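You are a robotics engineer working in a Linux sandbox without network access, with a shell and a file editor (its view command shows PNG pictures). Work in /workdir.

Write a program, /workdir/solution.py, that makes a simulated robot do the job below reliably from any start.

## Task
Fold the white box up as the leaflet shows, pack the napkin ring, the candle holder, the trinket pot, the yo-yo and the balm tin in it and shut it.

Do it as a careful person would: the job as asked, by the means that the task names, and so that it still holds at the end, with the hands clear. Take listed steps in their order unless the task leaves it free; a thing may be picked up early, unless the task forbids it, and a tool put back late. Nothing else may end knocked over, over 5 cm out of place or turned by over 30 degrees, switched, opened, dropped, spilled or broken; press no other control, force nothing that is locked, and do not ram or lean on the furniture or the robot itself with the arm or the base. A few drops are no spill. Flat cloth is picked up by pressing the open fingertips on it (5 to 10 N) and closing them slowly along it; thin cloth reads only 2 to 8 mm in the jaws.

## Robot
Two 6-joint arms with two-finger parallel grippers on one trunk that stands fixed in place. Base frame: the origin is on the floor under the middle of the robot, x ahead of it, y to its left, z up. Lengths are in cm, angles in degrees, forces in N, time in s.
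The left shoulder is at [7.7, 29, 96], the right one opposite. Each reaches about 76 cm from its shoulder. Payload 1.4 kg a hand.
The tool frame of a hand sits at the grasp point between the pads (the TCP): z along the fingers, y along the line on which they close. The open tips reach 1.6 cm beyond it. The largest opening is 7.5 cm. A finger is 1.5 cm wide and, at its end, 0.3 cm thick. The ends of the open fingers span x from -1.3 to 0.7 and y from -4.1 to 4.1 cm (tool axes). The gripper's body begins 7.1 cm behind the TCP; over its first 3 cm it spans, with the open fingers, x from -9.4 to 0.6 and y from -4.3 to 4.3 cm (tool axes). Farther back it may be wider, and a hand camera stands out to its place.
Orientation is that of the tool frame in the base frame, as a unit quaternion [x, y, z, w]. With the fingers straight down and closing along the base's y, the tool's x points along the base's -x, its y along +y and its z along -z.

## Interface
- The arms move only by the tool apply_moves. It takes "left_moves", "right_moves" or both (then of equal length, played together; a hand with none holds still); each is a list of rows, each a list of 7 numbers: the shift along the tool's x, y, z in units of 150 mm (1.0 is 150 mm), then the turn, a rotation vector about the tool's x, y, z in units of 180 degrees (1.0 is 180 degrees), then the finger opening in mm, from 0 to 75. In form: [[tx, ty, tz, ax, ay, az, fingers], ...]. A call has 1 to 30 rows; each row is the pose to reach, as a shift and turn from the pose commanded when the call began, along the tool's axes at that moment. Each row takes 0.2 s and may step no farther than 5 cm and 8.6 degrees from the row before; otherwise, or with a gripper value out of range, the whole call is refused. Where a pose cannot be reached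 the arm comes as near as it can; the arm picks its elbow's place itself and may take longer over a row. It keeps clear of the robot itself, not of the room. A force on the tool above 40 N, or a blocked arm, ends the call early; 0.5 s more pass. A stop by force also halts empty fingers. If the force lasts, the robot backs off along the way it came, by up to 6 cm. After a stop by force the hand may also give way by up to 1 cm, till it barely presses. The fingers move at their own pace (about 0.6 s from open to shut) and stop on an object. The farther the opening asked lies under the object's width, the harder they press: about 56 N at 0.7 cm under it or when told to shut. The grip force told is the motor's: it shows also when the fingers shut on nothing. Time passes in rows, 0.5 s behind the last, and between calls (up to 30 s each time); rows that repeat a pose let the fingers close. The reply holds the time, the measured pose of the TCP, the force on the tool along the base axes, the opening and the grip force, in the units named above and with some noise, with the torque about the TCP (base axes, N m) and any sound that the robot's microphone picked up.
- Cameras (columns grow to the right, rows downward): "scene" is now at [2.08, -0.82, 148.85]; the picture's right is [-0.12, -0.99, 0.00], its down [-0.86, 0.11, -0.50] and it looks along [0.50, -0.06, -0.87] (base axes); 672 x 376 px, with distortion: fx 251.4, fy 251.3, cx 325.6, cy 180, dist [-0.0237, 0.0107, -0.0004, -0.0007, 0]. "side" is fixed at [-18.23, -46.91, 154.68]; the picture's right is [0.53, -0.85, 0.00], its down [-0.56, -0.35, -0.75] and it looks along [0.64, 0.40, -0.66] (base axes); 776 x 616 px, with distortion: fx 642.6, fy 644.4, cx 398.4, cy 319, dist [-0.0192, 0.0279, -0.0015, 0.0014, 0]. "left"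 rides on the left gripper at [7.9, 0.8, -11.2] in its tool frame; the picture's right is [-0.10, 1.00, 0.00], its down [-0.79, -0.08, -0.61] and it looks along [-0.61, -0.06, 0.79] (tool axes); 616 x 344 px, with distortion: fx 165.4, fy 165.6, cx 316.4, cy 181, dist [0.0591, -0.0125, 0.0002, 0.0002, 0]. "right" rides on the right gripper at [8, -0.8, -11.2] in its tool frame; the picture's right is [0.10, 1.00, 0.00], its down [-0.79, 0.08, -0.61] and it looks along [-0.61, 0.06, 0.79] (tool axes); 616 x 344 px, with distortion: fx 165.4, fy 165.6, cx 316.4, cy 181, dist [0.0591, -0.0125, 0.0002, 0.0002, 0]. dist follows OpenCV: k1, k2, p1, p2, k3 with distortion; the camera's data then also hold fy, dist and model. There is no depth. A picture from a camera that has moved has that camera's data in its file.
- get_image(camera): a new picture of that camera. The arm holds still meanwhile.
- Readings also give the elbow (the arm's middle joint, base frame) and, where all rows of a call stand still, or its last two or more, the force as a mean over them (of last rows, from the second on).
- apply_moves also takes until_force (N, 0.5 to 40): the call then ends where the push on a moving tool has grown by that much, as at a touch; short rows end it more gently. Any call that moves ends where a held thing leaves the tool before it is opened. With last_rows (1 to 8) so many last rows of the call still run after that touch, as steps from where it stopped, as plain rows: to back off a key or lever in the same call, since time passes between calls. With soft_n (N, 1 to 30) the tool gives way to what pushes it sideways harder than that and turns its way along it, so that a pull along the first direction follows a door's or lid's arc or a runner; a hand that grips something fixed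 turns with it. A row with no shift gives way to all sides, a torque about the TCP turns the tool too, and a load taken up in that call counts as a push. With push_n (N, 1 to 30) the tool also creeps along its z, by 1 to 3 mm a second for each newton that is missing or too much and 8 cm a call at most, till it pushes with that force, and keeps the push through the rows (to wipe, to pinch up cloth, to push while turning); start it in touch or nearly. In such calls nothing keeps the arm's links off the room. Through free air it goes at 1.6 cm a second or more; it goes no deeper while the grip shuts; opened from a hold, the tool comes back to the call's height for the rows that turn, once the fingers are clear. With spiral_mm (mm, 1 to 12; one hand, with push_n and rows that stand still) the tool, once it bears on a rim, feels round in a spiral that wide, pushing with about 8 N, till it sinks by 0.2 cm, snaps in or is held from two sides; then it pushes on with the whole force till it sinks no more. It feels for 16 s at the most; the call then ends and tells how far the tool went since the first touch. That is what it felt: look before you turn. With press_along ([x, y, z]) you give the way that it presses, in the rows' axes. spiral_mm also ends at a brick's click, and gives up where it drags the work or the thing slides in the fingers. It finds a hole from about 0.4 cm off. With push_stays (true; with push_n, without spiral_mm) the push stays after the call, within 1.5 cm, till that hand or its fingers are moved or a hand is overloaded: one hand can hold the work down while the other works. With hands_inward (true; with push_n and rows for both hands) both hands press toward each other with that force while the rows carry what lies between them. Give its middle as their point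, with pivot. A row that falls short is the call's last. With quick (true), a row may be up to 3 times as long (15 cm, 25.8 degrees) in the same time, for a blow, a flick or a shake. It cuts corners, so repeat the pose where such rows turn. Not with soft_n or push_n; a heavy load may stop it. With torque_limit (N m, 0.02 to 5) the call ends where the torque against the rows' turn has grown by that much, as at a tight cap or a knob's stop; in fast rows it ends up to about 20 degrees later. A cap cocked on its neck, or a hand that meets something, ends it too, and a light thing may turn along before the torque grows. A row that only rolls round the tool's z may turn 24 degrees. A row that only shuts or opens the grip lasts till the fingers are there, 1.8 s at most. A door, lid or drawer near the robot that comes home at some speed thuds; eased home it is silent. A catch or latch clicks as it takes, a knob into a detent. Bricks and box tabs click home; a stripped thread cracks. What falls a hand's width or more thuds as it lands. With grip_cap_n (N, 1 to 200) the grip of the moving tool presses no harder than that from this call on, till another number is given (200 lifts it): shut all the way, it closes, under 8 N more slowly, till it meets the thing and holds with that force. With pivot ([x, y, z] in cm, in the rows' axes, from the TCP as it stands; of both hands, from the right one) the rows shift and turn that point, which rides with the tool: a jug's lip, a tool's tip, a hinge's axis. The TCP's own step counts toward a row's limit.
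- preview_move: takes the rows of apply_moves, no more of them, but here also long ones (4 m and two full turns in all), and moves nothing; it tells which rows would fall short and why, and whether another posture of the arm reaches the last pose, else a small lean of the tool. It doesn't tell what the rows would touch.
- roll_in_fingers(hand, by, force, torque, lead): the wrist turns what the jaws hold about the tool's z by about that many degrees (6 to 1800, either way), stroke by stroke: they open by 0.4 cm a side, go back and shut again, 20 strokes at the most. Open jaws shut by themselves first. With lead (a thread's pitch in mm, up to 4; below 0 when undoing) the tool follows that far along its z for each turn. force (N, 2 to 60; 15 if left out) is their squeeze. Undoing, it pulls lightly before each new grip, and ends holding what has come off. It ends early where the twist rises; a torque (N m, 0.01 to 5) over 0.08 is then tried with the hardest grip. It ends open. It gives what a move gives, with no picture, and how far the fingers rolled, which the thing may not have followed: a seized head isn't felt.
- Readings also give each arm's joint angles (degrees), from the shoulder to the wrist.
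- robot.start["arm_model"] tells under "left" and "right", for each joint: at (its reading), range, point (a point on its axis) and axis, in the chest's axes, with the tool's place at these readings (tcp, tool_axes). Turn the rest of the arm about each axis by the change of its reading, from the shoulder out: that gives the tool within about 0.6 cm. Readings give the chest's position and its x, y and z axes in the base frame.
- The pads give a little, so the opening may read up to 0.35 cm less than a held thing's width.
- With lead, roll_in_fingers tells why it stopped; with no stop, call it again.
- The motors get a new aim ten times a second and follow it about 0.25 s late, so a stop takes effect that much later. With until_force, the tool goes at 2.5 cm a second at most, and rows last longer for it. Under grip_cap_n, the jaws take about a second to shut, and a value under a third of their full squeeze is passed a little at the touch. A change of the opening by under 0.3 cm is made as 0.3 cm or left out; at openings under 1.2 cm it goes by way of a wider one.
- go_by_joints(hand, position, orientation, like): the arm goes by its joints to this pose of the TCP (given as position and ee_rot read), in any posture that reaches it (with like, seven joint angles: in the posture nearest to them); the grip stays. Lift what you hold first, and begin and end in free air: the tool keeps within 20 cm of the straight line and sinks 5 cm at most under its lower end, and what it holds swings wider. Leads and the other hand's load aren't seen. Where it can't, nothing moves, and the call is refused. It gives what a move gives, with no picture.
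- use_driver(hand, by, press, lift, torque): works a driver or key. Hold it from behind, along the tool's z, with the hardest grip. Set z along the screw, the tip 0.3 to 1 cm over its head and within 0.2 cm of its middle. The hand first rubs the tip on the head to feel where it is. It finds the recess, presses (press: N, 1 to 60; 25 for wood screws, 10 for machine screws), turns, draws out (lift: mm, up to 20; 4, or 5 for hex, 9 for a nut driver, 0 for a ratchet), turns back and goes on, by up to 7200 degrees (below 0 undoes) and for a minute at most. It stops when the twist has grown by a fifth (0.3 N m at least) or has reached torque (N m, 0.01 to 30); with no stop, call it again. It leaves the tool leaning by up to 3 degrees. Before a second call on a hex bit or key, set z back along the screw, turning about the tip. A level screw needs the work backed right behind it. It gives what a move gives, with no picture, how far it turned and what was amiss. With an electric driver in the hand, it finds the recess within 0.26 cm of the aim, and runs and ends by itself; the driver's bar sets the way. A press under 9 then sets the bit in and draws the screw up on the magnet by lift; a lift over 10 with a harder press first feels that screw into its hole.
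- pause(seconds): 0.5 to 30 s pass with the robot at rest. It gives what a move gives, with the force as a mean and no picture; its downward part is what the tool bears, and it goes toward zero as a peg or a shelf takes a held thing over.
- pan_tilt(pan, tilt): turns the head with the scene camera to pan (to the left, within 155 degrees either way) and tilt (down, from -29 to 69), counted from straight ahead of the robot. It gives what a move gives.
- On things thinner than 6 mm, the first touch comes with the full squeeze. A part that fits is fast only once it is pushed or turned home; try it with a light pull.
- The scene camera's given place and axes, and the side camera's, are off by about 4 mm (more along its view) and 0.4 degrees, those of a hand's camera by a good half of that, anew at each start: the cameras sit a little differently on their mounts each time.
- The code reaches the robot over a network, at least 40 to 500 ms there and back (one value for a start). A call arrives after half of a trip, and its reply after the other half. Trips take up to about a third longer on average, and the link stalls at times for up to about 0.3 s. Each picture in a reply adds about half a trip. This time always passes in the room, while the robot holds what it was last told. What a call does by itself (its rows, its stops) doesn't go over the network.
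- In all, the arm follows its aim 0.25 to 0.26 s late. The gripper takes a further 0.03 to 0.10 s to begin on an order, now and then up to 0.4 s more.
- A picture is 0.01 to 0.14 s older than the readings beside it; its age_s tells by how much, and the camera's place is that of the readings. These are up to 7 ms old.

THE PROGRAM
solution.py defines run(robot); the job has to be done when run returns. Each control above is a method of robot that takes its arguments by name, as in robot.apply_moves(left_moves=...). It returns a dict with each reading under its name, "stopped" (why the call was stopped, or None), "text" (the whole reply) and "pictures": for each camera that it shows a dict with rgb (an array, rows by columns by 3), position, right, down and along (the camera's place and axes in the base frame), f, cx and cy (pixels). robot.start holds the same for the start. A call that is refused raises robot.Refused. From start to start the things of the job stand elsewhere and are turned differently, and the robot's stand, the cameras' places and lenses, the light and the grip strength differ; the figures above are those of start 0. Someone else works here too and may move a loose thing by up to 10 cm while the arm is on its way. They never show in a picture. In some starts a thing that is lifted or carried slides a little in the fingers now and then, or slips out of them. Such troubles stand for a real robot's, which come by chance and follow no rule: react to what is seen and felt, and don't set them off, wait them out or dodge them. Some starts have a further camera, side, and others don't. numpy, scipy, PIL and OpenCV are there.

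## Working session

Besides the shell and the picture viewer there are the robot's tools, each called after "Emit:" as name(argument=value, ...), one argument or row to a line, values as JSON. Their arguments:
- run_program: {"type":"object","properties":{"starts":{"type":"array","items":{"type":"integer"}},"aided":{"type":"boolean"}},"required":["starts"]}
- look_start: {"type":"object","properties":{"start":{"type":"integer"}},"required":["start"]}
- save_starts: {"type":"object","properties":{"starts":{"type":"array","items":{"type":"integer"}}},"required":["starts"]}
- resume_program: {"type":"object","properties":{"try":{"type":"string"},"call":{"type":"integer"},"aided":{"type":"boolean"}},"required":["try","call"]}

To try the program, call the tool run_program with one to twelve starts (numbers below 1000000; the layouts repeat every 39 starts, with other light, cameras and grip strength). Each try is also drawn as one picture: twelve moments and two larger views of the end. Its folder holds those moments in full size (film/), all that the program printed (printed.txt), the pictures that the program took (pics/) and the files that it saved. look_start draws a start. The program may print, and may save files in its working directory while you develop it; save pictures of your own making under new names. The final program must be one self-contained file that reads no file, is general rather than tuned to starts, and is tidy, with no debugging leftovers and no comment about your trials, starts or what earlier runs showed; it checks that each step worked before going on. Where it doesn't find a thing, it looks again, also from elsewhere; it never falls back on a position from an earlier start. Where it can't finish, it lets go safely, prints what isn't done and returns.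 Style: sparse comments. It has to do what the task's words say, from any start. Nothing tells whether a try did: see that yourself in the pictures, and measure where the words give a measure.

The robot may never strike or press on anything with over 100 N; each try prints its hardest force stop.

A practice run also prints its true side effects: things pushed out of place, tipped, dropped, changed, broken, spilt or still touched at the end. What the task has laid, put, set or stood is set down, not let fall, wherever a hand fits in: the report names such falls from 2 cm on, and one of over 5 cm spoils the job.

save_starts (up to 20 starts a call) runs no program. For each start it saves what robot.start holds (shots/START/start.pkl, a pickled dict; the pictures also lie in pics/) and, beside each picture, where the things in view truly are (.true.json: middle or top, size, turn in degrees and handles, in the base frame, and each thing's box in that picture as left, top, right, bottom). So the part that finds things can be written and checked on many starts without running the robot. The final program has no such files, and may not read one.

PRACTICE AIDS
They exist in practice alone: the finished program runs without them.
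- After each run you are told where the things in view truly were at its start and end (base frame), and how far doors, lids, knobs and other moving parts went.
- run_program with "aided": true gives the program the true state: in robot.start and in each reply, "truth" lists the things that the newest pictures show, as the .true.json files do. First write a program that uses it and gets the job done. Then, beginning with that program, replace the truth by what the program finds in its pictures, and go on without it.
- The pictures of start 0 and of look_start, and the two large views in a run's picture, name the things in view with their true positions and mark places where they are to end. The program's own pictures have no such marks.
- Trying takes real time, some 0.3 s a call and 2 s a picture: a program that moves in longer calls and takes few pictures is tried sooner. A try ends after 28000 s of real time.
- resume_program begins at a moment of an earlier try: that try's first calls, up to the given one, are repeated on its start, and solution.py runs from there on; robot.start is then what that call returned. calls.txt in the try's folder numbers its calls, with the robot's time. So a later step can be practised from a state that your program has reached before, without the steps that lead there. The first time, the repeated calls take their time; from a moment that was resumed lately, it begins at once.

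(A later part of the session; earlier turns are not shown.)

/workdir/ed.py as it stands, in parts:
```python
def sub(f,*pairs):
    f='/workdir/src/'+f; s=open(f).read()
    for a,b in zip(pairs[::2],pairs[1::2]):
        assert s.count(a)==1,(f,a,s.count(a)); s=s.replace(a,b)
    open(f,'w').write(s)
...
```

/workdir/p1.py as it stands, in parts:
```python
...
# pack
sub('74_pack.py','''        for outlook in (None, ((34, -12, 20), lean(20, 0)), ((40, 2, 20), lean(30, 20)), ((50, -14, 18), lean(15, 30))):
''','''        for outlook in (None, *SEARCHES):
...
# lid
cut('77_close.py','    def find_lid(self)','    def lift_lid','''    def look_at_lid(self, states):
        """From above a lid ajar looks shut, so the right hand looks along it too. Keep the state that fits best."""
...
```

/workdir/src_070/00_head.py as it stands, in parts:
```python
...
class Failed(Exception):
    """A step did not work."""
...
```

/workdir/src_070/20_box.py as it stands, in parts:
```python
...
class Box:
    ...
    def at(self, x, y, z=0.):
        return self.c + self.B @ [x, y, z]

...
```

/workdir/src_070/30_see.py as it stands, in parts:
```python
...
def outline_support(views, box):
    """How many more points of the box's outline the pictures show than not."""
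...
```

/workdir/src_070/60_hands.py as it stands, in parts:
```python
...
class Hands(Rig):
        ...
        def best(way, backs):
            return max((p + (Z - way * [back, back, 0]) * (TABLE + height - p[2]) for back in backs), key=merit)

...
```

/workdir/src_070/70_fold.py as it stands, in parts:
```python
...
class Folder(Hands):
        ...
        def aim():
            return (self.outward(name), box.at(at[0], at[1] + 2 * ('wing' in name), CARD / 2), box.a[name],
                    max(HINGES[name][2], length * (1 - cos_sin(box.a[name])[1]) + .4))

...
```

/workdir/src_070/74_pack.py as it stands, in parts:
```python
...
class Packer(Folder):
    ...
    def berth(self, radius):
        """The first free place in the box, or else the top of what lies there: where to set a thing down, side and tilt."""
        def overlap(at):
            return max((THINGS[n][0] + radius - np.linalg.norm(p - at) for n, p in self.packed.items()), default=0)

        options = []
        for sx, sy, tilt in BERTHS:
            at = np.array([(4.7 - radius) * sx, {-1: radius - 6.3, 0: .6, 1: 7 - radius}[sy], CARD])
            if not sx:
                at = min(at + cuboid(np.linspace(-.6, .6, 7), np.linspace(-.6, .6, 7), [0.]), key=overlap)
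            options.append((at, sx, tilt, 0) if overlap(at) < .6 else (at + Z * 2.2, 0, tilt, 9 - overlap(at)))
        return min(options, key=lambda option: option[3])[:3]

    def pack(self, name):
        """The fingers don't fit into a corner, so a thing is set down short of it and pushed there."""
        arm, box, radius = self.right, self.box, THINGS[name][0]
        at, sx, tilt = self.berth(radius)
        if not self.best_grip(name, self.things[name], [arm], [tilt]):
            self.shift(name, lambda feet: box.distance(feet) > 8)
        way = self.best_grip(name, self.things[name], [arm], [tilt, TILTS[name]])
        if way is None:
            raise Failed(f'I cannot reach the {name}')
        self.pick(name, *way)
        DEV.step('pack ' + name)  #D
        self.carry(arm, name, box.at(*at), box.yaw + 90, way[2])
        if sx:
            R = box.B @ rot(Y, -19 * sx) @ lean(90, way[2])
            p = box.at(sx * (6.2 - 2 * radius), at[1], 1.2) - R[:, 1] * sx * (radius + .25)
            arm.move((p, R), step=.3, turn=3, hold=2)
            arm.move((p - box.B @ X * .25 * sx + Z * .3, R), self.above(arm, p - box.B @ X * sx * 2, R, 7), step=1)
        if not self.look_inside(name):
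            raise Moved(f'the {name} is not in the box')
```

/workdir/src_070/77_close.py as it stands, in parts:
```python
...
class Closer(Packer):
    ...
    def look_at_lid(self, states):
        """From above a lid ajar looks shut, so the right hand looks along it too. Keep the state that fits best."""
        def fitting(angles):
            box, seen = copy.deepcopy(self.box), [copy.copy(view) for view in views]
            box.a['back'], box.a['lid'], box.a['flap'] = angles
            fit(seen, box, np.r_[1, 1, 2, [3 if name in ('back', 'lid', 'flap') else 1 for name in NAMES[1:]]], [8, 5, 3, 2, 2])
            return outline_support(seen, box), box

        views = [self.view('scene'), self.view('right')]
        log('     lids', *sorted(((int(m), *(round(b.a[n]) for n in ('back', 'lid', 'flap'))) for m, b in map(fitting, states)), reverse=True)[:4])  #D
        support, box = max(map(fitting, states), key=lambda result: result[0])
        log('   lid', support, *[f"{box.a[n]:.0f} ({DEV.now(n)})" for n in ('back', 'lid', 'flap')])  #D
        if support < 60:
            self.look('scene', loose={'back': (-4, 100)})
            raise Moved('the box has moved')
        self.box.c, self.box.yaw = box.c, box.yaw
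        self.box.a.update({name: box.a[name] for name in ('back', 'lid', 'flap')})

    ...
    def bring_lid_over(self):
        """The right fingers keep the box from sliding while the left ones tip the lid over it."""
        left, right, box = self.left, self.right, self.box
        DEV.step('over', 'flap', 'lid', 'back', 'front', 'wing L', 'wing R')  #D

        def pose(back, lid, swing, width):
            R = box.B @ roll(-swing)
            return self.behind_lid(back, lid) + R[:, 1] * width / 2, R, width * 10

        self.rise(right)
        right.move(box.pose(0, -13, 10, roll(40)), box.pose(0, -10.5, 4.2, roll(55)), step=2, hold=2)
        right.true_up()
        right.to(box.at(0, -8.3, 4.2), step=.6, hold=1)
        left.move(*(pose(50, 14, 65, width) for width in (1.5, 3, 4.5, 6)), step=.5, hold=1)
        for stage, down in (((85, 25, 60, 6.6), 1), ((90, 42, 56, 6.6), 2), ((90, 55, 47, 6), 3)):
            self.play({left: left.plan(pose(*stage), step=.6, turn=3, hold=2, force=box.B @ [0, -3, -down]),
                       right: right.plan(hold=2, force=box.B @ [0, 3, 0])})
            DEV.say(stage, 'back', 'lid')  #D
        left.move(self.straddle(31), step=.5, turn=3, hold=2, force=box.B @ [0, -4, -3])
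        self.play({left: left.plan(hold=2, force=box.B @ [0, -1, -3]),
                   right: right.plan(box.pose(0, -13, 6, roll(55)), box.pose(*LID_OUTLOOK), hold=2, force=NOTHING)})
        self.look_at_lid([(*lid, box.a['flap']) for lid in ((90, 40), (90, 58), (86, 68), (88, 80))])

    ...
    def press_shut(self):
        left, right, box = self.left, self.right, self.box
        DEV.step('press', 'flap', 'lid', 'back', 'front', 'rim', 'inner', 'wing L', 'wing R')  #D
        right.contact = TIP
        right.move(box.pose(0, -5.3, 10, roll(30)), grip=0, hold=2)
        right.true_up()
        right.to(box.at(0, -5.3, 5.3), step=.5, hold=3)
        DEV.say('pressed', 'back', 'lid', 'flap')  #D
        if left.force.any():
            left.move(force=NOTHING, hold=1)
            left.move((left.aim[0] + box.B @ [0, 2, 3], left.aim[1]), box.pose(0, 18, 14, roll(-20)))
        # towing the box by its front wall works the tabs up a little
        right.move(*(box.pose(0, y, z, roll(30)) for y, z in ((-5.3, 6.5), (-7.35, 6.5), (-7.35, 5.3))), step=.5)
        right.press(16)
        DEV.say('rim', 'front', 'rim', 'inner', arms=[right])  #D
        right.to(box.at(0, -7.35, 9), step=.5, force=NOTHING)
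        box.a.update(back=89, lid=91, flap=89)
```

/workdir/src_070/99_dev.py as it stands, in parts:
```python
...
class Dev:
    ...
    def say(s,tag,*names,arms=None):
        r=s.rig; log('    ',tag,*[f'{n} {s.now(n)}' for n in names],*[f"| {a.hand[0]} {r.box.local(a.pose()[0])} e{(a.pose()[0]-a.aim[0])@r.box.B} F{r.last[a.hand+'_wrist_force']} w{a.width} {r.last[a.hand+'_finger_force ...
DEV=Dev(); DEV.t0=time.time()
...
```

```bash
cd /workdir && grep -h -A1 'lids' runs/070_start*/log.txt runs/067_start*/log.txt | grep -v '^--' | paste - - | cut -c1-200; cat src/40_arm.py
```

```text
     lids (173, 90, 56, 48) (101, 87, 62, 49) (82, 88, 82, 53) (27, 90, 40, 47)	   lid 173 90 (90.5) 56 (54.7) 48 (48.1)
     lids (187, 89, 92, 87) (176, 89, 78, 96) (171, 89, 86, 92) (164, 89, 75, 78)	   lid 187 89 (87.5) 92 (92.6) 87 (87.1)
     lids (139, 90, 56, 49) (118, 88, 60, 47) (58, 89, 80, 51) (7, 91, 38, 50)	   lid 139 90 (90.5) 56 (55.5) 49 (48.8)
     lids (203, 89, 92, 87) (182, 90, 86, 92) (182, 90, 79, 96) (178, 91, 76, 78)	   lid 203 89 (88.5) 92 (92.5) 87 (87.4)
     lids (176, 89, 58, 47) (172, 87, 60, 46) (84, 88, 82, 53) (68, 90, 40, 46)	   lid 176 89 (90.5) 58 (56.0) 47 (46.9)
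     lids (202, 89, 92, 87) (187, 89, 79, 96) (173, 89, 86, 92) (170, 88, 71, 80)	   lid 202 89 (87.5) 92 (92.6) 87 (87.1)
     lids (168, 92, 56, 50) (154, 90, 59, 48) (90, 92, 78, 49) (60, 92, 38, 50)	   lid 168 92 (90.5) 56 (58.0) 50 (49.4)
     lids (168, 89, 74, 78) (111, 90, 76, 50) (110, 89, 71, 30) (99, 96, 92, 87)	   lid 168 89 (88.1) 74 (94.0) 78 (85.7)
     lids (184, 89, 92, 87) (152, 88, 79, 96) (145, 88, 85, 92) (140, 89, 73, 80)	   lid 184 89 (88.1) 92 (94.0) 87 (85.7)
     lids (207, 88, 92, 87) (186, 89, 79, 96) (173, 89, 86, 92) (163, 89, 74, 79)	   lid 207 88 (88.1) 92 (93.0) 87 (85.5)
     lids (138, 90, 60, 51) (138, 88, 63, 51) (70, 88, 79, 52) (-7, 90, 39, 52)	   lid 138 90 (90.5) 60 (59.5) 51 (50.9)
     lids (164, 89, 79, 96) (157, 90, 75, 78) (142, 98, 86, 92) (139, 98, 93, 86)	   lid 164 89 (87.5) 79 (93.4) 96 (86.4)
     lids (190, 89, 92, 87) (151, 89, 79, 96) (148, 89, 86, 92) (130, 89, 72, 79)	   lid 190 89 (87.5) 92 (93.4) 87 (86.4)
     lids (175, 89, 92, 87) (163, 89, 86, 92) (160, 89, 79, 96) (152, 90, 73, 79)	   lid 175 89 (87.5) 92 (92.7) 87 (86.4)
     lids (165, 89, 63, 52) (153, 91, 60, 53) (84, 89, 78, 52) (-13, 91, 39, 50)	   lid 165 89 (90.5) 63 (60.1) 52 (51.4)
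     lids (213, 91, 92, 87) (194, 91, 79, 96) (190, 91, 86, 92) (183, 92, 79, 77)	   lid 213 91 (89.7) 92 (92.6) 87 (87.6)
     lids (157, 90, 59, 49) (149, 88, 61, 48) (83, 89, 80, 51) (14, 90, 39, 50)	   lid 157 90 (90.5) 59 (58.2) 49 (48.6)
     lids (184, 90, 86, 92) (183, 90, 92, 87) (179, 90, 79, 96) (173, 91, 76, 79)	   lid 184 90 (88.5) 86 (93.2) 92 (86.7)
     lids (178, 89, 60, 50) (170, 90, 57, 51) (86, 90, 80, 52) (31, 91, 39, 50)	   lid 178 89 (90.5) 60 (57.2) 50 (50.1)
     lids (205, 88, 92, 87) (174, 89, 86, 92) (172, 89, 79, 96) (168, 89, 75, 79)	   lid 205 88 (87.0) 92 (93.9) 87 (85.9)
     lids (149, 89, 59, 50) (148, 87, 62, 50) (75, 88, 80, 52) (1, 89, 40, 52)	   lid 149 89 (90.5) 59 (57.3) 50 (50.0)
     lids (158, 88, 92, 87) (158, 88, 79, 96) (147, 88, 84, 92) (142, 90, 76, 77)	   lid 158 88 (87.0) 92 (86.6) 87 (91.2)
     lids (159, 90, 57, 45) (154, 88, 59, 45) (51, 89, 81, 49) (7, 90, 40, 44)	   lid 159 90 (90.5) 57 (56.1) 45 (45.6)
     lids (177, 90, 79, 96) (153, 90, 75, 79) (112, 97, 92, 87) (105, 89, 71, 30)	   lid 177 90 (88.1) 79 (92.2) 96 (87.4)
     lids (198, 89, 92, 87) (154, 89, 79, 96) (149, 89, 86, 92) (140, 89, 75, 79)	   lid 198 89 (88.1) 92 (92.2) 87 (87.4)
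     lids (190, 89, 92, 87) (172, 89, 86, 92) (168, 89, 79, 96) (158, 89, 74, 80)	   lid 190 89 (88.1) 92 (92.6) 87 (87.0)
     lids (154, 88, 61, 50) (150, 90, 58, 51) (82, 89, 80, 53) (37, 90, 40, 48)	   lid 154 88 (90.5) 61 (58.1) 50 (50.0)
     lids (170, 89, 79, 96) (158, 88, 75, 79) (110, 88, 72, 30) (99, 89, 76, 50)	   lid 170 89 (87.1) 79 (86.4) 96 (91.3)
     lids (183, 88, 92, 87) (170, 88, 86, 92) (170, 88, 80, 96) (158, 87, 73, 79)	   lid 183 88 (87.1) 92 (86.4) 87 (91.3)
     lids (161, 88, 73, 79) (108, 88, 72, 30) (101, 88, 71, 49) (59, 86, 55, 68)	   lid 161 88 (87.1) 73 (86.0) 79 (91.5)
     lids (179, 88, 92, 87) (171, 88, 80, 96) (165, 88, 86, 92) (154, 88, 73, 79)	   lid 179 88 (87.1) 92 (86.0) 87 (91.5)
     lids (176, 88, 80, 96) (175, 88, 74, 79) (174, 88, 85, 92) (154, 88, 92, 87)	   lid 176 88 (87.1) 80 (85.2) 96 (91.8)
     lids (174, 87, 92, 87) (166, 87, 86, 92) (165, 88, 80, 96) (160, 87, 73, 79)	   lid 174 87 (87.1) 92 (85.2) 87 (91.8)
     lids (169, 89, 92, 87) (168, 88, 86, 92) (165, 88, 80, 96) (158, 88, 76, 79)	   lid 169 89 (87.1) 92 (85.9) 87 (91.5)
     lids (151, 90, 57, 49) (127, 88, 61, 48) (76, 89, 79, 51) (26, 90, 39, 49)	   lid 151 90 (90.5) 57 (55.8) 49 (49.0)
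     lids (186, 91, 78, 77) (181, 89, 86, 92) (180, 89, 79, 96) (179, 89, 92, 87)	   lid 186 91 (89.1) 78 (92.4) 77 (87.6)
     lids (194, 89, 92, 87) (170, 90, 79, 96) (169, 91, 77, 77) (169, 90, 86, 92)	   lid 194 89 (89.1) 92 (92.4) 87 (87.6)
     lids (179, 88, 92, 87) (174, 88, 79, 96) (170, 88, 86, 92) (169, 89, 76, 78)	   lid 179 88 (89.1) 92 (92.1) 87 (87.5)
     lids (162, 91, 61, 49) (154, 89, 63, 48) (85, 90, 79, 48) (10, 90, 40, 51)	   lid 162 91 (90.5) 61 (61.3) 49 (48.1)
     lids (220, 89, 92, 87) (175, 89, 86, 92) (171, 89, 79, 96) (162, 90, 75, 79)	   lid 220 89 (87.6) 92 (92.9) 87 (86.9)
     lids (174, 90, 58, 49) (169, 87, 61, 48) (85, 88, 81, 52) (18, 90, 40, 47)	   lid 174 90 (90.5) 58 (56.5) 49 (48.3)
     lids (212, 88, 92, 87) (203, 88, 79, 96) (193, 89, 86, 92) (167, 89, 71, 79)	   lid 212 88 (87.6) 92 (92.8) 87 (86.9)
     lids (120, 90, 57, 48) (109, 88, 61, 47) (47, 90, 80, 49) (29, 90, 40, 48)	   lid 120 90 (90.5) 57 (55.9) 48 (48.3)
     lids (200, 89, 92, 87) (175, 90, 76, 78) (171, 89, 86, 92) (169, 89, 79, 96)	   lid 200 89 (87.5) 92 (92.4) 87 (87.3)
     lids (153, 89, 60, 49) (144, 87, 63, 49) (74, 88, 80, 52) (11, 89, 40, 49)	   lid 153 89 (90.5) 60 (58.2) 49 (49.0)
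     lids (183, 89, 92, 87) (164, 89, 86, 92) (161, 89, 79, 96) (159, 89, 74, 79)	   lid 183 89 (87.5) 92 (92.7) 87 (87.0)
     lids (163, 91, 57, 48) (154, 89, 60, 45) (75, 90, 79, 49) (35, 91, 39, 48)	   lid 163 91 (90.5) 57 (57.5) 48 (47.4)
     lids (216, 90, 92, 87) (187, 90, 86, 92) (182, 90, 79, 96) (181, 91, 78, 78)	   lid 216 90 (90.3) 92 (90.6) 87 (89.7)
     lids (172, 88, 61, 48) (168, 90, 58, 49) (88, 89, 80, 52) (20, 90, 41, 49)	   lid 172 88 (90.5) 61 (57.0) 48 (48.6)
     lids (205, 88, 92, 87) (173, 89, 75, 78) (171, 88, 80, 96) (169, 88, 85, 92)	   lid 205 88 (87.0) 92 (87.7) 87 (90.7)
     lids (158, 89, 58, 42) (114, 87, 62, 44) (78, 88, 81, 49) (44, 90, 40, 44)	   lid 158 89 (90.5) 58 (55.9) 42 (42.6)
     lids (197, 89, 92, 87) (175, 89, 86, 92) (174, 89, 79, 96) (167, 89, 74, 80)	   lid 197 89 (87.6) 92 (93.1) 87 (86.6)
     lids (180, 90, 56, 47) (113, 87, 63, 49) (85, 89, 81, 53) (72, 91, 40, 49)	   lid 180 90 (90.5) 56 (55.6) 47 (47.2)
     lids (220, 90, 92, 87) (179, 90, 79, 96) (178, 90, 86, 92) (176, 90, 72, 80)	   lid 220 90 (88.1) 92 (92.4) 87 (87.4)
     lids (139, 90, 59, 48) (132, 88, 62, 47) (83, 88, 80, 51) (37, 90, 41, 48)	   lid 139 90 (90.5) 59 (58.0) 48 (47.8)
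     lids (206, 89, 92, 87) (180, 89, 79, 96) (178, 89, 86, 92) (169, 89, 72, 79)	   lid 206 89 (87.5) 92 (92.6) 87 (87.1)
# ---------------------------------------------------------------- the arms

LAG = np.array([.05, .22, .22, .5, .4, .4])         # degrees that friction holds a joint back
STIFFNESS = np.array([350, 350, 350, 35, 20, 20.])  # N m per radian


class Arm:
    """Poses are those of the point midway between the fingertips, with the arm's errors taken out."""

    def __init__(self, rig, hand):
        self.rig, self.hand = rig, hand
        self.error = np.zeros(15)  # joint offsets, base shift, camera mount
        self.grip = min(75., 10 * self.width)
        self.contact = TIP
        self.restart()
        self.adrift = False

    def restart(self):
        self.q = self.sent = self.read()
        self.aim, self.row = self.pose(), np.r_[self.q, self.grip]
        self.lead, self.trim, self.force = np.zeros(6), np.zeros(6), np.zeros(3)

    @property
    def width(self):
        return self.rig.last[self.hand + '_width']

    def read(self):
        last = self.rig.last
        return ik(self.hand, np.array(last[self.hand + '_position']), Rot.from_quat(last[self.hand + '_ee_rot']).as_matrix())

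    def pose(self, q=None):
        p, R = fk(self.hand, (self.read() if q is None else q) + self.error[:6])
        return p + R @ TIP + self.error[6:9], R

    def joints(self, p, R):
        q = ik(self.hand, p - R @ TIP - self.error[6:9], R)
        return None if q is None else q - self.error[:6]

    def nearest_joints(self, p, R, guess):
        """Near the end of a joint's range the hand leans by a few degrees instead."""
        def misfit(q):
            tip, axes = self.pose(q)
            return np.r_[(tip - p) * 200, turn_of(axes @ R.T)]

        q = self.joints(p, R)
        if slack_in_joints(q) >= 0:
            return q
        best = least_squares(misfit, np.clip(guess, *LIMITS.T), bounds=LIMITS.T, ftol=1e-5)
        if np.linalg.norm(best.fun) > 9:
            raise Blocked(f'the {self.hand} arm cannot reach {np.round(p)}')
        return best.x

    def parts(self, q=None, width=None):
        q = self.read() if q is None else q
        return arm_parts(self.hand, q + self.error[:6], self.error[6:9], self.width if width is None else width)

    def wind_up(self, q, force):
        """How far the soft joints must be sent past q for the contact point to push with force."""
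        p, R, joints, axes = chain(self.hand, q)
        return np.degrees(np.sum(axes * np.cross(p + R @ self.contact - joints, force), 1) / 100 / STIFFNESS)

    def dig(self, p, R, way):
        """How much harder the soft arm presses down for each newton of friction that it drags along way."""
        q = self.joints(p, R)
        if q is None:
            return 9.
        tcp, _, joints, axes = chain(self.hand, q)
        levers = np.cross(axes, tcp + R @ TIP - joints)
        give = levers.T / STIFFNESS @ levers
        return give[2] @ way / give[2, 2]

    def plan(self, *way, step=3., turn=7., hold=0, force=None, grip=None):
        """Rows through the poses (place, axes and perhaps a grip), ending with force and hold rows at rest."""
        stops, (p, R), grip = [], self.aim, self.grip if grip is None else grip
        for goal, axes, *new_grip in way:
            grip, swing = new_grip[0] if new_grip else grip, turn_of(R.T @ axes)
            n = math.ceil(max(1, np.linalg.norm(goal - p) / step, np.linalg.norm(swing) / turn))
            for t in np.arange(1, n + 1) / n:
                stops.append((self.nearest_joints(p + (goal - p) * t, R @ turned(swing * t), stops[-1][0] if stops else self.q), grip))
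            p, R = goal, axes
        stops += [(stops[-1][0] if stops else self.q, grip)] * hold
        old, new, rows = self.force, self.force if force is None else np.array(force, float), []
        for k, (q, g) in enumerate(stops):
            self.lead, self.q = np.clip(self.lead + (q - self.q) * 3, -LAG, LAG), q
            push = old + (new - old) * min(1, (k + 1) / max(1, len(stops) - hold / 2))
            rows.append(np.r_[np.clip(q + self.lead + self.trim + self.wind_up(q, push), *(LIMITS + [-.8, .8]).T), g, q])
        self.aim, self.force, self.grip = (p, R), new, grip
        return rows

    def move(self, *way, cap=None, push=None, **how):
        self.adrift |= push is not None
        self.rig.play({self: self.plan(*way, **how)}, cap, push)

    def to(self, p, **how):
        self.move((p, self.aim[1]), **how)

    def true_up(self):
        """Make up for what the arm trails its aim by in free air."""
        self.trim = self.trim + np.clip(self.q - self.read(), -3, 3) * np.repeat([.6, .3], 3)

    def press(self, force, hold=3):
        self.move(force=-Z * force, hold=hold)

    def go(self, p, R, **how):
        """By the joints where the straight way is out of their range."""
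        try:
            rows = self.plan((p, R), **how)
        except Blocked:
            goal = self.joints(p, R)
            if slack_in_joints(goal) < 0:
                raise
            rows = self.plan(*(self.pose(q) for q in np.linspace(self.q, goal, 13)[1:]), **how)
        self.rig.play({self: rows})

    def swing(self, p, R, **how):
        """Through free air."""
        self.trim, self.contact = np.zeros(6), TIP
        self.recover()
        self.go(p, R, **how)

    def recover(self):
        """After a stop the robot's own idea of the commanded pose is only roughly known: set it anew."""
        if self.adrift:
            p, R = fk(self.hand, self.sent)
            try:
                self.rig.call('go_by_joints', hand=self.hand, position=p.tolist(), orientation=Rot.from_matrix(R).as_quat().tolist(),
                              like=self.rig.last[self.hand + '_joint angles'])
            except self.rig.robot.Refused as why:
                log('refused', why)  #D
                return
            self.adrift = False


def row_between(hand, q0, q1):
    (p0, R0), (p1, R1) = fk(hand, q0), fk(hand, q1)
    return np.r_[(p1 - p0) @ R0 / 15, turn_of(R0.T @ R1) / 180]
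```

```bash
cd /workdir && cat > p2.py <<'EOF'
from ed import *
sub('74_pack.py', "{-1: radius - 6.3, 0: .6, 1: 7 - radius}[sy]", "{-1: radius / 2 - 4.75, 0: .7, 1: 7 - radius}[sy]",
    "p = box.at(sx * (6.2 - 2 * radius), at[1], 1.2)", "p = box.at(sx * (8.65 - 3 * radius), at[1], 1.2)",
    '''"""The first free place in the box, or else the top of what lies there: where to set a thing down, side and tilt."""''',
    '''"""The first free place that leaves room for the flap, or else the top of what lies there: spot, side and tilt."""''')
sub('77_close.py', '''Keep the state that fits best."""''', '''The first state is the likeliest."""''',
    "            return outline_support(seen, box), box", "            return outline_support(seen, box) * (1.1 if angles is states[0] else 1), box",
    "((90, 40), (90, 58), (86, 68), (88, 80))", "((90, 58), (90, 40), (86, 68), (88, 80))",
    "        DEV.say('pressed', 'back', 'lid', 'flap')  #D\n", "        DEV.say('pressed', 'back', 'lid', 'flap')  #D\n        blocked = right.pose()[0][2] - right.aim[0][2] > .55\n",
    "        box.a.update(back=89, lid=91, flap=89)\n", "        box.a.update(back=89, lid=91, flap=89)\n        if blocked:\n            raise Failed('something is under the lid')\n")
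EOF
python3 p2.py && ./build.sh
timeout 500 python3 dry3.py 25 2>&1 | tail -5
```

```text
25 dry ok, t= 983 shifts 2 drags 1
```

Emit:
run_program(
  starts=[25,26,27,28,29,30,31,33,34,35,37,38],
  aided=true,
)

```text
start 25: the program ran to its end; ended at 1112 s after 674 calls; force stops 0; side effects: none; picture: runs/071_start25/film.png
truly, at the start (base frame, cm): white box middle [40.9, 19.5, 74.1], turned 10.0 degrees; napkin ring middle [60.4, -11.8, 75.0], turned 2.0 degrees; white box inside top [40.8, 19.7, 74.3], turned 10.0 degrees; candle holder middle [30.0, -29.4, 75.0], turned -161.0 degrees; trinket pot middle [28.5, -7.1, 75.1], turned 124.0 degrees; yo-yo middle [44.4, -4.1, 75.1], turned -13.0 degrees; balm tin middle [51.3, -14.9, 74.9], turned 49.0 degrees; white box left side middle [30.8, 17.9, 74.1], turned to -0.0 degrees (shut 90.0, open 0.0); white box left front ear middle [32.5, 7.5, 74.1], turned to -0.0 degrees (shut 90.0, open 0.0); white box front wall middle [42.6, 9.2, 74.1], turned to -0.0 degrees (shut 90.0, open 0.0); white box wall top middle [43.1, 6.4, 74.1], turned to -0.0 degrees (shut 90.0, open 0.0); white box inner wall middle [43.5, 3.6, 74.1], turned to -0.0 degrees (shut 90.0, open 0.0); white box left back ear middle [29.1, 28.1, 74.1], turned to 0.0 degrees (shut 90.0, open 0.0); white box back wall middle [39.1, 29.9, 74.1], turned to -0.0 degrees (shut 90.0, open 0.0); white box right side middle [50.9, 21.2, 74.1], turned to -0.0 degrees (shut 90.0, open 0.0); white box right front ear middle [52.7, 10.9, 74.1], turned to -0.0 degrees (shut 90.0, open 0.0)
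truly, at the end (base frame, cm): white box middle [38.7, -3.6, 74.1], turned -4.0 degrees; napkin ring middle [34.6, -7.1, 75.3], turned 63.0 degrees; white box inside top [38.7, -3.4, 74.3], turned -4.0 degrees; candle holder middle [42.2, -7.3, 75.3], turned -125.0 degrees; trinket pot middle [38.2, -2.5, 75.4], turned 166.0 degrees; yo-yo middle [35.6, 1.5, 75.4], turned 32.0 degrees; balm tin middle [42.8, 1.1, 75.2], turned 117.0 degrees; new sleeve middle [34.0, 80.0, 77.0], turned -90.0 degrees; white box wall top middle [38.2, -11.2, 79.3], turned to 83.5 degrees (shut 90.0, open 0.0); white box left front ear middle [33.4, -10.8, 76.7], turned to 89.6 degrees (shut 90.0, open 0.0); white box front wall middle [38.2, -11.5, 76.7], turned to 89.5 degrees (shut 90.0, open 0.0); white box inner wall middle [38.2, -10.8, 76.8], turned to 95.6 degrees (shut 90.0, open 0.0); white box lid flap middle [38.2, -10.3, 77.1], turned to 86.9 degrees (shut 90.0, open 0.0)
truly, parts that move: white box left side turns from 90 (shut) to 0 (open) degrees: -0 at the start, -0 to 157.4 on the way, 89.5 at the end; white box left front ear turns from 90 (shut) to 0 (open) degrees: -0 at the start, -66.4 to 164.5 on the way, 89.6 at the end; white box front wall turns from 90 (shut) to 0 (open) degrees: -0 at the start, -0.3 to 90.5 on the way, 89.5 at the end; white box wall top turns from 90 (shut) to 0 (open) degrees: -0 at the start, -0.9 to 89.1 on the way, 83.5 at the end; white box inner wall turns from 90 (shut) to 0 (open) degrees: -0 at the start, -0 to 128.2 on the way, 95.6 at the end; white box left back ear turns from 90 (shut) to 0 (open) degrees: 0 at the start, -66.3 to 165 on the way, 89.5 at the end; white box back wall turns from 90 (shut) to 0 (open) degrees: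 -0 at the start, -0.2 to 90.5 on the way, 89.1 at the end; white box right side turns from 90 (shut) to 0 (open) degrees: -0 at the start, -0 to 160 on the way, 89 at the end
The box is folded, packed and shut.

start 26: the program ran to its end; ended at 1113 s after 689 calls; force stops 1, the hardest at 40 N; side effects: none; picture: runs/071_start26/film.png
truly, at the start (base frame, cm): white box middle [48.1, 21.9, 74.1], turned 24.0 degrees; napkin ring middle [53.4, -2.9, 75.0], turned 131.0 degrees; white box inside top [48.0, 22.0, 74.3], turned 24.0 degrees; candle holder middle [34.9, -24.7, 75.0], turned 21.0 degrees; trinket pot middle [35.5, 2.3, 75.1], turned -135.0 degrees; yo-yo middle [30.2, -6.3, 75.1], turned 47.0 degrees; balm tin middle [43.4, -12.3, 74.9], turned -179.0 degrees; white box left side middle [38.8, 17.7, 74.1], turned to -0.0 degrees (shut 90.0, open 0.0); white box left back ear middle [34.4, 27.2, 74.1], turned to 0.0 degrees (shut 90.0, open 0.0); white box left front ear middle [43.1, 8.1, 74.1], turned to -0.0 degrees (shut 90.0, open 0.0); white box back wall middle [43.7, 31.4, 74.1], turned to -0.0 degrees (shut 90.0, open 0.0); white box front wall middle [52.4, 12.4, 74.1], turned to -0.0 degrees (shut 90.0, open 0.0); white box wall top middle [53.6, 9.7, 74.1], turned to -0.0 degrees (shut 90.0, open 0.0); white box left lid wing middle [31.1, 37.0, 74.1], turned to 0.0 degrees (shut 90.0, open 0.0); white box inner wall middle [54.8, 7.1, 74.1], turned to -0.0 degrees (shut 90.0, open 0.0); white box lid middle [39.6, 40.5, 74.1], turned to 0.0 degrees (shut 90.0, open 0.0)
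truly, at the end (base frame, cm): white box middle [39.1, -2.0, 74.1], turned 1.0 degrees; napkin ring middle [35.6, -5.4, 75.3], turned -172.0 degrees; white box inside top [39.1, -1.8, 74.3], turned 1.0 degrees; candle holder middle [43.0, -5.4, 75.3], turned 102.0 degrees; trinket pot middle [39.3, -1.1, 75.4], turned -90.0 degrees; yo-yo middle [35.5, 2.4, 75.4], turned 89.0 degrees; balm tin middle [42.9, 3.0, 75.2], turned -113.0 degrees; white box wall top middle [39.3, -9.6, 79.3], turned to 84.6 degrees (shut 90.0, open 0.0); white box left front ear middle [34.5, -9.6, 76.7], turned to 89.6 degrees (shut 90.0, open 0.0); white box front wall middle [39.3, -9.9, 76.7], turned to 89.5 degrees (shut 90.0, open 0.0); white box inner wall middle [39.2, -9.2, 76.8], turned to 94.6 degrees (shut 90.0, open 0.0); white box lid flap middle [39.2, -8.7, 76.9], turned to 86.7 degrees (shut 90.0, open 0.0)
truly, parts that move: white box left side turns from 90 (shut) to 0 (open) degrees: -0 at the start, -0 to 158.6 on the way, 89 at the end; white box left back ear turns from 90 (shut) to 0 (open) degrees: 0 at the start, -69.5 to 166 on the way, 89.5 at the end; white box left front ear turns from 90 (shut) to 0 (open) degrees: -0 at the start, -69.6 to 163.4 on the way, 89.6 at the end; white box back wall turns from 90 (shut) to 0 (open) degrees: -0 at the start, -0.7 to 90.5 on the way, 87.9 at the end; white box front wall turns from 90 (shut) to 0 (open) degrees: -0 at the start, -0.2 to 90.5 on the way, 89.5 at the end; white box wall top turns from 90 (shut) to 0 (open) degrees: -0 at the start, -1.4 to 89.8 on the way, 84.6 at the end; white box left lid wing turns from 90 (shut) to 0 (open) degrees: 0 at the start, 0 to 172 on the way, 92.7 at the end; white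 box inner wall turns from 90 (shut) to 0 (open) degrees: -0 at the start, -0 to 124.4 on the way, 94.6 at the end
The box is folded, packed and shut.

start 27: the program ran to its end; ended at 1211 s after 666 calls; force stops 0; side effects: none; picture: runs/071_start27/film.png
truly, at the start (base frame, cm): white box middle [48.1, 20.1, 74.1], turned -29.0 degrees; napkin ring middle [52.6, -6.2, 75.0], turned 153.0 degrees; white box inside top [48.2, 20.2, 74.3], turned -29.0 degrees; candle holder middle [31.9, -9.3, 75.0], turned 60.0 degrees; trinket pot middle [32.9, 3.2, 75.1], turned -127.0 degrees; yo-yo middle [38.7, -18.9, 75.1], turned 118.0 degrees; balm tin middle [52.6, -15.8, 74.9], turned -53.0 degrees; white box left front ear middle [34.1, 15.8, 74.1], turned to -0.0 degrees (shut 90.0, open 0.0); white box inner wall middle [40.3, 5.9, 74.1], turned to -0.0 degrees (shut 90.0, open 0.0); white box wall top middle [41.7, 8.4, 74.1], turned to -0.0 degrees (shut 90.0, open 0.0); white box front wall middle [43.1, 10.9, 74.1], turned to -0.0 degrees (shut 90.0, open 0.0); white box left side middle [39.2, 25.0, 74.1], turned to -0.0 degrees (shut 90.0, open 0.0); white box right front ear middle [52.0, 5.9, 74.1], turned to -0.0 degrees (shut 90.0, open 0.0); white box left back ear middle [44.3, 34.1, 74.1], turned to 0.0 degrees (shut 90.0, open 0.0); white box right side middle [57.1, 15.1, 74.1], turned to -0.0 degrees (shut 90.0, open 0.0); white box back wall middle [53.2, 29.2, 74.1], turned to -0.0 degrees (shut 90.0, open 0.0)
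truly, at the end (base frame, cm): white box middle [39.6, -1.8, 74.1], turned -1.0 degrees; napkin ring middle [35.8, -5.4, 75.3], turned -143.0 degrees; white box inside top [39.6, -1.6, 74.3], turned -1.0 degrees; candle holder middle [43.5, -5.7, 75.3], turned 102.0 degrees; trinket pot middle [39.5, -1.7, 75.4], turned -90.0 degrees; yo-yo middle [36.3, 2.7, 75.4], turned -179.0 degrees; balm tin middle [43.3, 1.7, 75.2], turned 19.0 degrees; white box wall top middle [39.5, -9.4, 79.3], turned to 84.5 degrees (shut 90.0, open 0.0); white box left front ear middle [34.8, -9.3, 76.7], turned to 89.6 degrees (shut 90.0, open 0.0); white box front wall middle [39.5, -9.7, 76.7], turned to 89.5 degrees (shut 90.0, open 0.0); white box inner wall middle [39.5, -9.0, 76.8], turned to 94.7 degrees (shut 90.0, open 0.0); white box lid flap middle [39.5, -8.5, 76.8], turned to 85.9 degrees (shut 90.0, open 0.0)
truly, parts that move: white box left front ear turns from 90 (shut) to 0 (open) degrees: -0 at the start, -73.7 to 164.6 on the way, 89.6 at the end; white box inner wall turns from 90 (shut) to 0 (open) degrees: -0 at the start, -0 to 134.2 on the way, 94.7 at the end; white box wall top turns from 90 (shut) to 0 (open) degrees: -0 at the start, -1.4 to 90.4 on the way, 84.5 at the end; white box front wall turns from 90 (shut) to 0 (open) degrees: -0 at the start, -0.2 to 90.5 on the way, 89.5 at the end; white box left side turns from 90 (shut) to 0 (open) degrees: -0 at the start, -0 to 159.7 on the way, 89.1 at the end; white box right front ear turns from 90 (shut) to 0 (open) degrees: -0 at the start, -60.6 to 167.6 on the way, 89.6 at the end; white box left back ear turns from 90 (shut) to 0 (open) degrees: 0 at the start, -73.6 to 165 on the way, 89.5 at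 the end; white box right side turns from 90 (shut) to 0 (open) degrees: -0 at the start, -0 to 156.1 on the way, 89.1 at the end
The box is folded, packed and shut.

start 28: the program ran to its end; ended at 1143 s after 644 calls; force stops 0; side effects: none; picture: runs/071_start28/film.png
truly, at the start (base frame, cm): white box middle [40.3, 21.9, 74.1], turned 8.0 degrees; napkin ring middle [40.8, -13.0, 75.0], turned -77.0 degrees; white box inside top [40.3, 22.1, 74.3], turned 8.0 degrees; candle holder middle [39.6, -25.4, 75.0], turned 97.0 degrees; trinket pot middle [32.2, -9.9, 75.1], turned 38.0 degrees; yo-yo middle [55.7, -17.6, 75.1], turned -125.0 degrees; balm tin middle [47.3, -5.2, 74.9], turned -77.0 degrees; white box left front ear middle [31.6, 10.2, 74.1], turned to -0.0 degrees (shut 90.0, open 0.0); white box left side middle [30.2, 20.6, 74.1], turned to -0.0 degrees (shut 90.0, open 0.0); white box front wall middle [41.7, 11.6, 74.1], turned to -0.0 degrees (shut 90.0, open 0.0); white box wall top middle [42.1, 8.7, 74.1], turned to -0.0 degrees (shut 90.0, open 0.0); white box inner wall middle [42.5, 5.9, 74.1], turned to -0.0 degrees (shut 90.0, open 0.0); white box left back ear middle [28.8, 30.9, 74.1], turned to 0.0 degrees (shut 90.0, open 0.0); white box back wall middle [38.9, 32.3, 74.1], turned to -0.0 degrees (shut 90.0, open 0.0); white box right front ear middle [51.8, 12.9, 74.1], turned to -0.0 degrees (shut 90.0, open 0.0); white box right side middle [50.4, 23.3, 74.1], turned to -0.0 degrees (shut 90.0, open 0.0)
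truly, at the end (base frame, cm): white box middle [39.6, -2.3, 74.1], turned -1.0 degrees; napkin ring middle [35.7, -6.2, 75.3], turned -21.0 degrees; white box inside top [39.6, -2.1, 74.3], turned -1.0 degrees; candle holder middle [43.3, -5.5, 75.3], turned 173.0 degrees; trinket pot middle [39.2, -1.1, 75.4], turned 74.0 degrees; yo-yo middle [36.2, 2.7, 75.4], turned -57.0 degrees; balm tin middle [43.3, 2.4, 75.2], turned -16.0 degrees; white box wall top middle [39.5, -9.9, 79.3], turned to 85.8 degrees (shut 90.0, open 0.0); white box left front ear middle [34.7, -9.7, 76.7], turned to 89.6 degrees (shut 90.0, open 0.0); white box front wall middle [39.5, -10.2, 76.7], turned to 89.4 degrees (shut 90.0, open 0.0); white box inner wall middle [39.5, -9.5, 76.8], turned to 93.4 degrees (shut 90.0, open 0.0); white box lid flap middle [39.5, -9.0, 76.7], turned to 85.7 degrees (shut 90.0, open 0.0)
truly, parts that move: white box left front ear turns from 90 (shut) to 0 (open) degrees: -0 at the start, -70.1 to 163.8 on the way, 89.6 at the end; white box left side turns from 90 (shut) to 0 (open) degrees: -0 at the start, -0 to 159 on the way, 89.2 at the end; white box front wall turns from 90 (shut) to 0 (open) degrees: -0 at the start, -0.3 to 90.5 on the way, 89.4 at the end; white box wall top turns from 90 (shut) to 0 (open) degrees: -0 at the start, -0.8 to 91.7 on the way, 85.8 at the end; white box inner wall turns from 90 (shut) to 0 (open) degrees: -0 at the start, -0 to 127.1 on the way, 93.4 at the end; white box left back ear turns from 90 (shut) to 0 (open) degrees: 0 at the start, -70.1 to 166.6 on the way, 89.5 at the end; white box back wall turns from 90 (shut) to 0 (open) degrees: -0 at the start, -1.1 to 90.5 on the way, 87.6 at the end;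 white box right front ear turns from 90 (shut) to 0 (open) degrees: -0 at the start, -72.8 to 168.3 on the way, 89.6 at the end
The box is folded, packed and shut.

start 29: the program ran to its end; ended at 1039 s after 629 calls; force stops 0; side effects: none; picture: runs/071_start29/film.png
truly, at the start (base frame, cm): white box middle [46.4, 20.1, 74.1], turned -1.0 degrees; napkin ring middle [29.6, 2.2, 75.0], turned 118.0 degrees; white box inside top [46.4, 20.3, 74.3], turned -1.0 degrees; candle holder middle [28.0, -18.0, 75.0], turned 162.0 degrees; trinket pot middle [54.3, -15.4, 75.1], turned -48.0 degrees; yo-yo middle [28.1, -5.8, 75.1], turned 166.0 degrees; balm tin middle [43.8, -11.6, 74.9], turned -62.0 degrees; white box left front ear middle [36.1, 9.7, 74.1], turned to -0.0 degrees (shut 90.0, open 0.0); white box left side middle [36.2, 20.2, 74.1], turned to -0.0 degrees (shut 90.0, open 0.0); white box front wall middle [46.3, 9.6, 74.1], turned to -0.0 degrees (shut 90.0, open 0.0); white box wall top middle [46.3, 6.7, 74.1], turned to -0.0 degrees (shut 90.0, open 0.0); white box inner wall middle [46.3, 3.9, 74.1], turned to -0.0 degrees (shut 90.0, open 0.0); white box left back ear middle [36.3, 30.6, 74.1], turned to 0.0 degrees (shut 90.0, open 0.0); white box back wall middle [46.5, 30.6, 74.1], turned to -0.0 degrees (shut 90.0, open 0.0); white box right front ear middle [56.5, 9.5, 74.1], turned to -0.0 degrees (shut 90.0, open 0.0); white box right side middle [56.7, 20.0, 74.1], turned to -0.0 degrees (shut 90.0, open 0.0)
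truly, at the end (base frame, cm): white box middle [39.2, -1.6, 74.1], turned 1.0 degrees; napkin ring middle [35.2, -5.9, 75.3], turned 156.0 degrees; white box inside top [39.2, -1.5, 74.3], turned 1.0 degrees; candle holder middle [42.9, -5.1, 75.3], turned 174.0 degrees; trinket pot middle [38.7, -0.9, 75.4], turned 27.0 degrees; yo-yo middle [35.7, 2.8, 75.4], turned -129.0 degrees; balm tin middle [42.8, 3.1, 75.2], turned -2.0 degrees; white box wall top middle [39.3, -9.2, 79.3], turned to 84.9 degrees (shut 90.0, open 0.0); white box left front ear middle [34.6, -9.3, 76.7], turned to 89.6 degrees (shut 90.0, open 0.0); white box front wall middle [39.3, -9.6, 76.7], turned to 89.5 degrees (shut 90.0, open 0.0); white box inner wall middle [39.3, -8.8, 76.8], turned to 94.3 degrees (shut 90.0, open 0.0); white box lid flap middle [39.3, -8.4, 77.1], turned to 87.1 degrees (shut 90.0, open 0.0)
truly, parts that move: white box left front ear turns from 90 (shut) to 0 (open) degrees: -0 at the start, -69.1 to 165.8 on the way, 89.6 at the end; white box left side turns from 90 (shut) to 0 (open) degrees: -0 at the start, -0 to 158.4 on the way, 89 at the end; white box front wall turns from 90 (shut) to 0 (open) degrees: -0 at the start, -0.3 to 90.5 on the way, 89.5 at the end; white box wall top turns from 90 (shut) to 0 (open) degrees: -0 at the start, -0.6 to 90 on the way, 84.9 at the end; white box inner wall turns from 90 (shut) to 0 (open) degrees: -0 at the start, -0 to 126.8 on the way, 94.3 at the end; white box left back ear turns from 90 (shut) to 0 (open) degrees: 0 at the start, -69 to 164.5 on the way, 89.5 at the end; white box back wall turns from 90 (shut) to 0 (open) degrees: -0 at the start, -0.2 to 90.5 on the way, 87.5 at the end; white box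 right front ear turns from 90 (shut) to 0 (open) degrees: -0 at the start, -72.2 to 164.7 on the way, 89.6 at the end
The box is folded, packed and shut.

start 30: the program ran to its end; ended at 1190 s after 707 calls; force stops 0; side effects: none; picture: runs/071_start30/film.png
truly, at the start (base frame, cm): white box middle [41.0, 31.3, 74.1], turned -14.0 degrees; napkin ring middle [34.5, 0.0, 75.0], turned 175.0 degrees; white box inside top [41.1, 31.5, 74.3], turned -14.0 degrees; candle holder middle [55.1, 3.8, 75.0], turned 3.0 degrees; trinket pot middle [45.8, 2.7, 75.1], turned -93.0 degrees; yo-yo middle [61.5, -9.4, 75.1], turned 109.0 degrees; balm tin middle [32.7, -11.5, 74.9], turned 7.0 degrees; white box left front ear middle [28.6, 23.6, 74.1], turned to -0.0 degrees (shut 90.0, open 0.0); white box left side middle [31.1, 33.8, 74.1], turned to -0.0 degrees (shut 90.0, open 0.0); white box front wall middle [38.5, 21.1, 74.1], turned to -0.0 degrees (shut 90.0, open 0.0); white box wall top middle [37.8, 18.3, 74.1], turned to -0.0 degrees (shut 90.0, open 0.0); white box inner wall middle [37.1, 15.6, 74.1], turned to -0.0 degrees (shut 90.0, open 0.0); white box left back ear middle [33.7, 43.9, 74.1], turned to 0.0 degrees (shut 90.0, open 0.0); white box right front ear middle [48.4, 18.6, 74.1], turned to -0.0 degrees (shut 90.0, open 0.0); white box back wall middle [43.6, 41.5, 74.1], turned to -0.0 degrees (shut 90.0, open 0.0); white box right side middle [51.0, 28.8, 74.1], turned to -0.0 degrees (shut 90.0, open 0.0)
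truly, at the end (base frame, cm): white box middle [38.4, -1.5, 74.1], turned 2.0 degrees; napkin ring middle [34.9, -5.2, 75.3], turned -140.0 degrees; white box inside top [38.4, -1.3, 74.3], turned 2.0 degrees; candle holder middle [42.6, -4.2, 75.3], turned 57.0 degrees; trinket pot middle [37.8, -0.4, 75.4], turned -40.0 degrees; yo-yo middle [35.0, 3.4, 75.4], turned 177.0 degrees; balm tin middle [42.0, 3.5, 75.2], turned 52.0 degrees; white box wall top middle [38.7, -9.1, 79.3], turned to 84.4 degrees (shut 90.0, open 0.0); white box left front ear middle [34.0, -9.2, 76.7], turned to 89.6 degrees (shut 90.0, open 0.0); white box front wall middle [38.8, -9.4, 76.7], turned to 89.5 degrees (shut 90.0, open 0.0); white box inner wall middle [38.7, -8.7, 76.8], turned to 94.8 degrees (shut 90.0, open 0.0); white box lid flap middle [38.7, -8.2, 77.2], turned to 87.5 degrees (shut 90.0, open 0.0)
truly, parts that move: white box left front ear turns from 90 (shut) to 0 (open) degrees: -0 at the start, -63.2 to 164.6 on the way, 89.6 at the end; white box left side turns from 90 (shut) to 0 (open) degrees: -0 at the start, -0 to 156.3 on the way, 89 at the end; white box front wall turns from 90 (shut) to 0 (open) degrees: -0 at the start, -0.3 to 90.5 on the way, 89.5 at the end; white box wall top turns from 90 (shut) to 0 (open) degrees: -0 at the start, -0.6 to 89.5 on the way, 84.4 at the end; white box inner wall turns from 90 (shut) to 0 (open) degrees: -0 at the start, -0 to 126.7 on the way, 94.8 at the end; white box left back ear turns from 90 (shut) to 0 (open) degrees: 0 at the start, -63.2 to 165.7 on the way, 89.4 at the end; white box right front ear turns from 90 (shut) to 0 (open) degrees: -0 at the start, -63.8 to 167.7 on the way, 89.6 at the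 end; white box back wall turns from 90 (shut) to 0 (open) degrees: -0 at the start, -0.2 to 90.5 on the way, 87.5 at the end
The box is folded, packed and shut.

start 31: the program ran to its end; ended at 1210 s after 622 calls; force stops 0; side effects: none; picture: runs/071_start31/film.png
truly, at the start (base frame, cm): white box middle [42.3, 12.4, 74.1], turned 7.0 degrees; napkin ring middle [32.5, -11.8, 75.0], turned 46.0 degrees; white box inside top [42.3, 12.6, 74.3], turned 7.0 degrees; candle holder middle [37.6, -21.9, 75.0], turned 35.0 degrees; trinket pot middle [50.5, -12.4, 75.1], turned -80.0 degrees; yo-yo middle [57.1, -24.5, 75.1], turned 47.0 degrees; balm tin middle [58.6, -11.4, 74.9], turned -140.0 degrees; white box left side middle [32.1, 11.2, 74.1], turned to -0.0 degrees (shut 90.0, open 0.0); white box left front ear middle [33.4, 0.8, 74.1], turned to -0.0 degrees (shut 90.0, open 0.0); white box front wall middle [43.5, 2.0, 74.1], turned to -0.0 degrees (shut 90.0, open 0.0); white box wall top middle [43.8, -0.9, 74.1], turned to -0.0 degrees (shut 90.0, open 0.0); white box left back ear middle [31.0, 21.6, 74.1], turned to 0.0 degrees (shut 90.0, open 0.0); white box inner wall middle [44.2, -3.7, 74.1], turned to -0.0 degrees (shut 90.0, open 0.0); white box back wall middle [41.1, 22.8, 74.1], turned to -0.0 degrees (shut 90.0, open 0.0); white box right side middle [52.4, 13.6, 74.1], turned to -0.0 degrees (shut 90.0, open 0.0); white box right front ear middle [53.6, 3.2, 74.1], turned to -0.0 degrees (shut 90.0, open 0.0)
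truly, at the end (base frame, cm): white box middle [39.1, -1.7, 74.1], turned -1.0 degrees; napkin ring middle [35.1, -5.4, 75.3], turned 97.0 degrees; white box inside top [39.1, -1.5, 74.3], turned -1.0 degrees; candle holder middle [42.6, -5.3, 75.3], turned 104.0 degrees; trinket pot middle [39.2, -0.2, 75.4], turned -12.0 degrees; yo-yo middle [35.7, 3.3, 75.4], turned 123.0 degrees; balm tin middle [42.4, 3.4, 75.2], turned -72.0 degrees; white box wall top middle [39.0, -9.3, 79.3], turned to 84.1 degrees (shut 90.0, open 0.0); white box left front ear middle [34.3, -9.2, 76.7], turned to 89.6 degrees (shut 90.0, open 0.0); white box front wall middle [39.0, -9.6, 76.7], turned to 89.5 degrees (shut 90.0, open 0.0); white box inner wall middle [39.0, -8.9, 76.8], turned to 95.1 degrees (shut 90.0, open 0.0); white box lid flap middle [39.0, -8.4, 76.9], turned to 86.5 degrees (shut 90.0, open 0.0)
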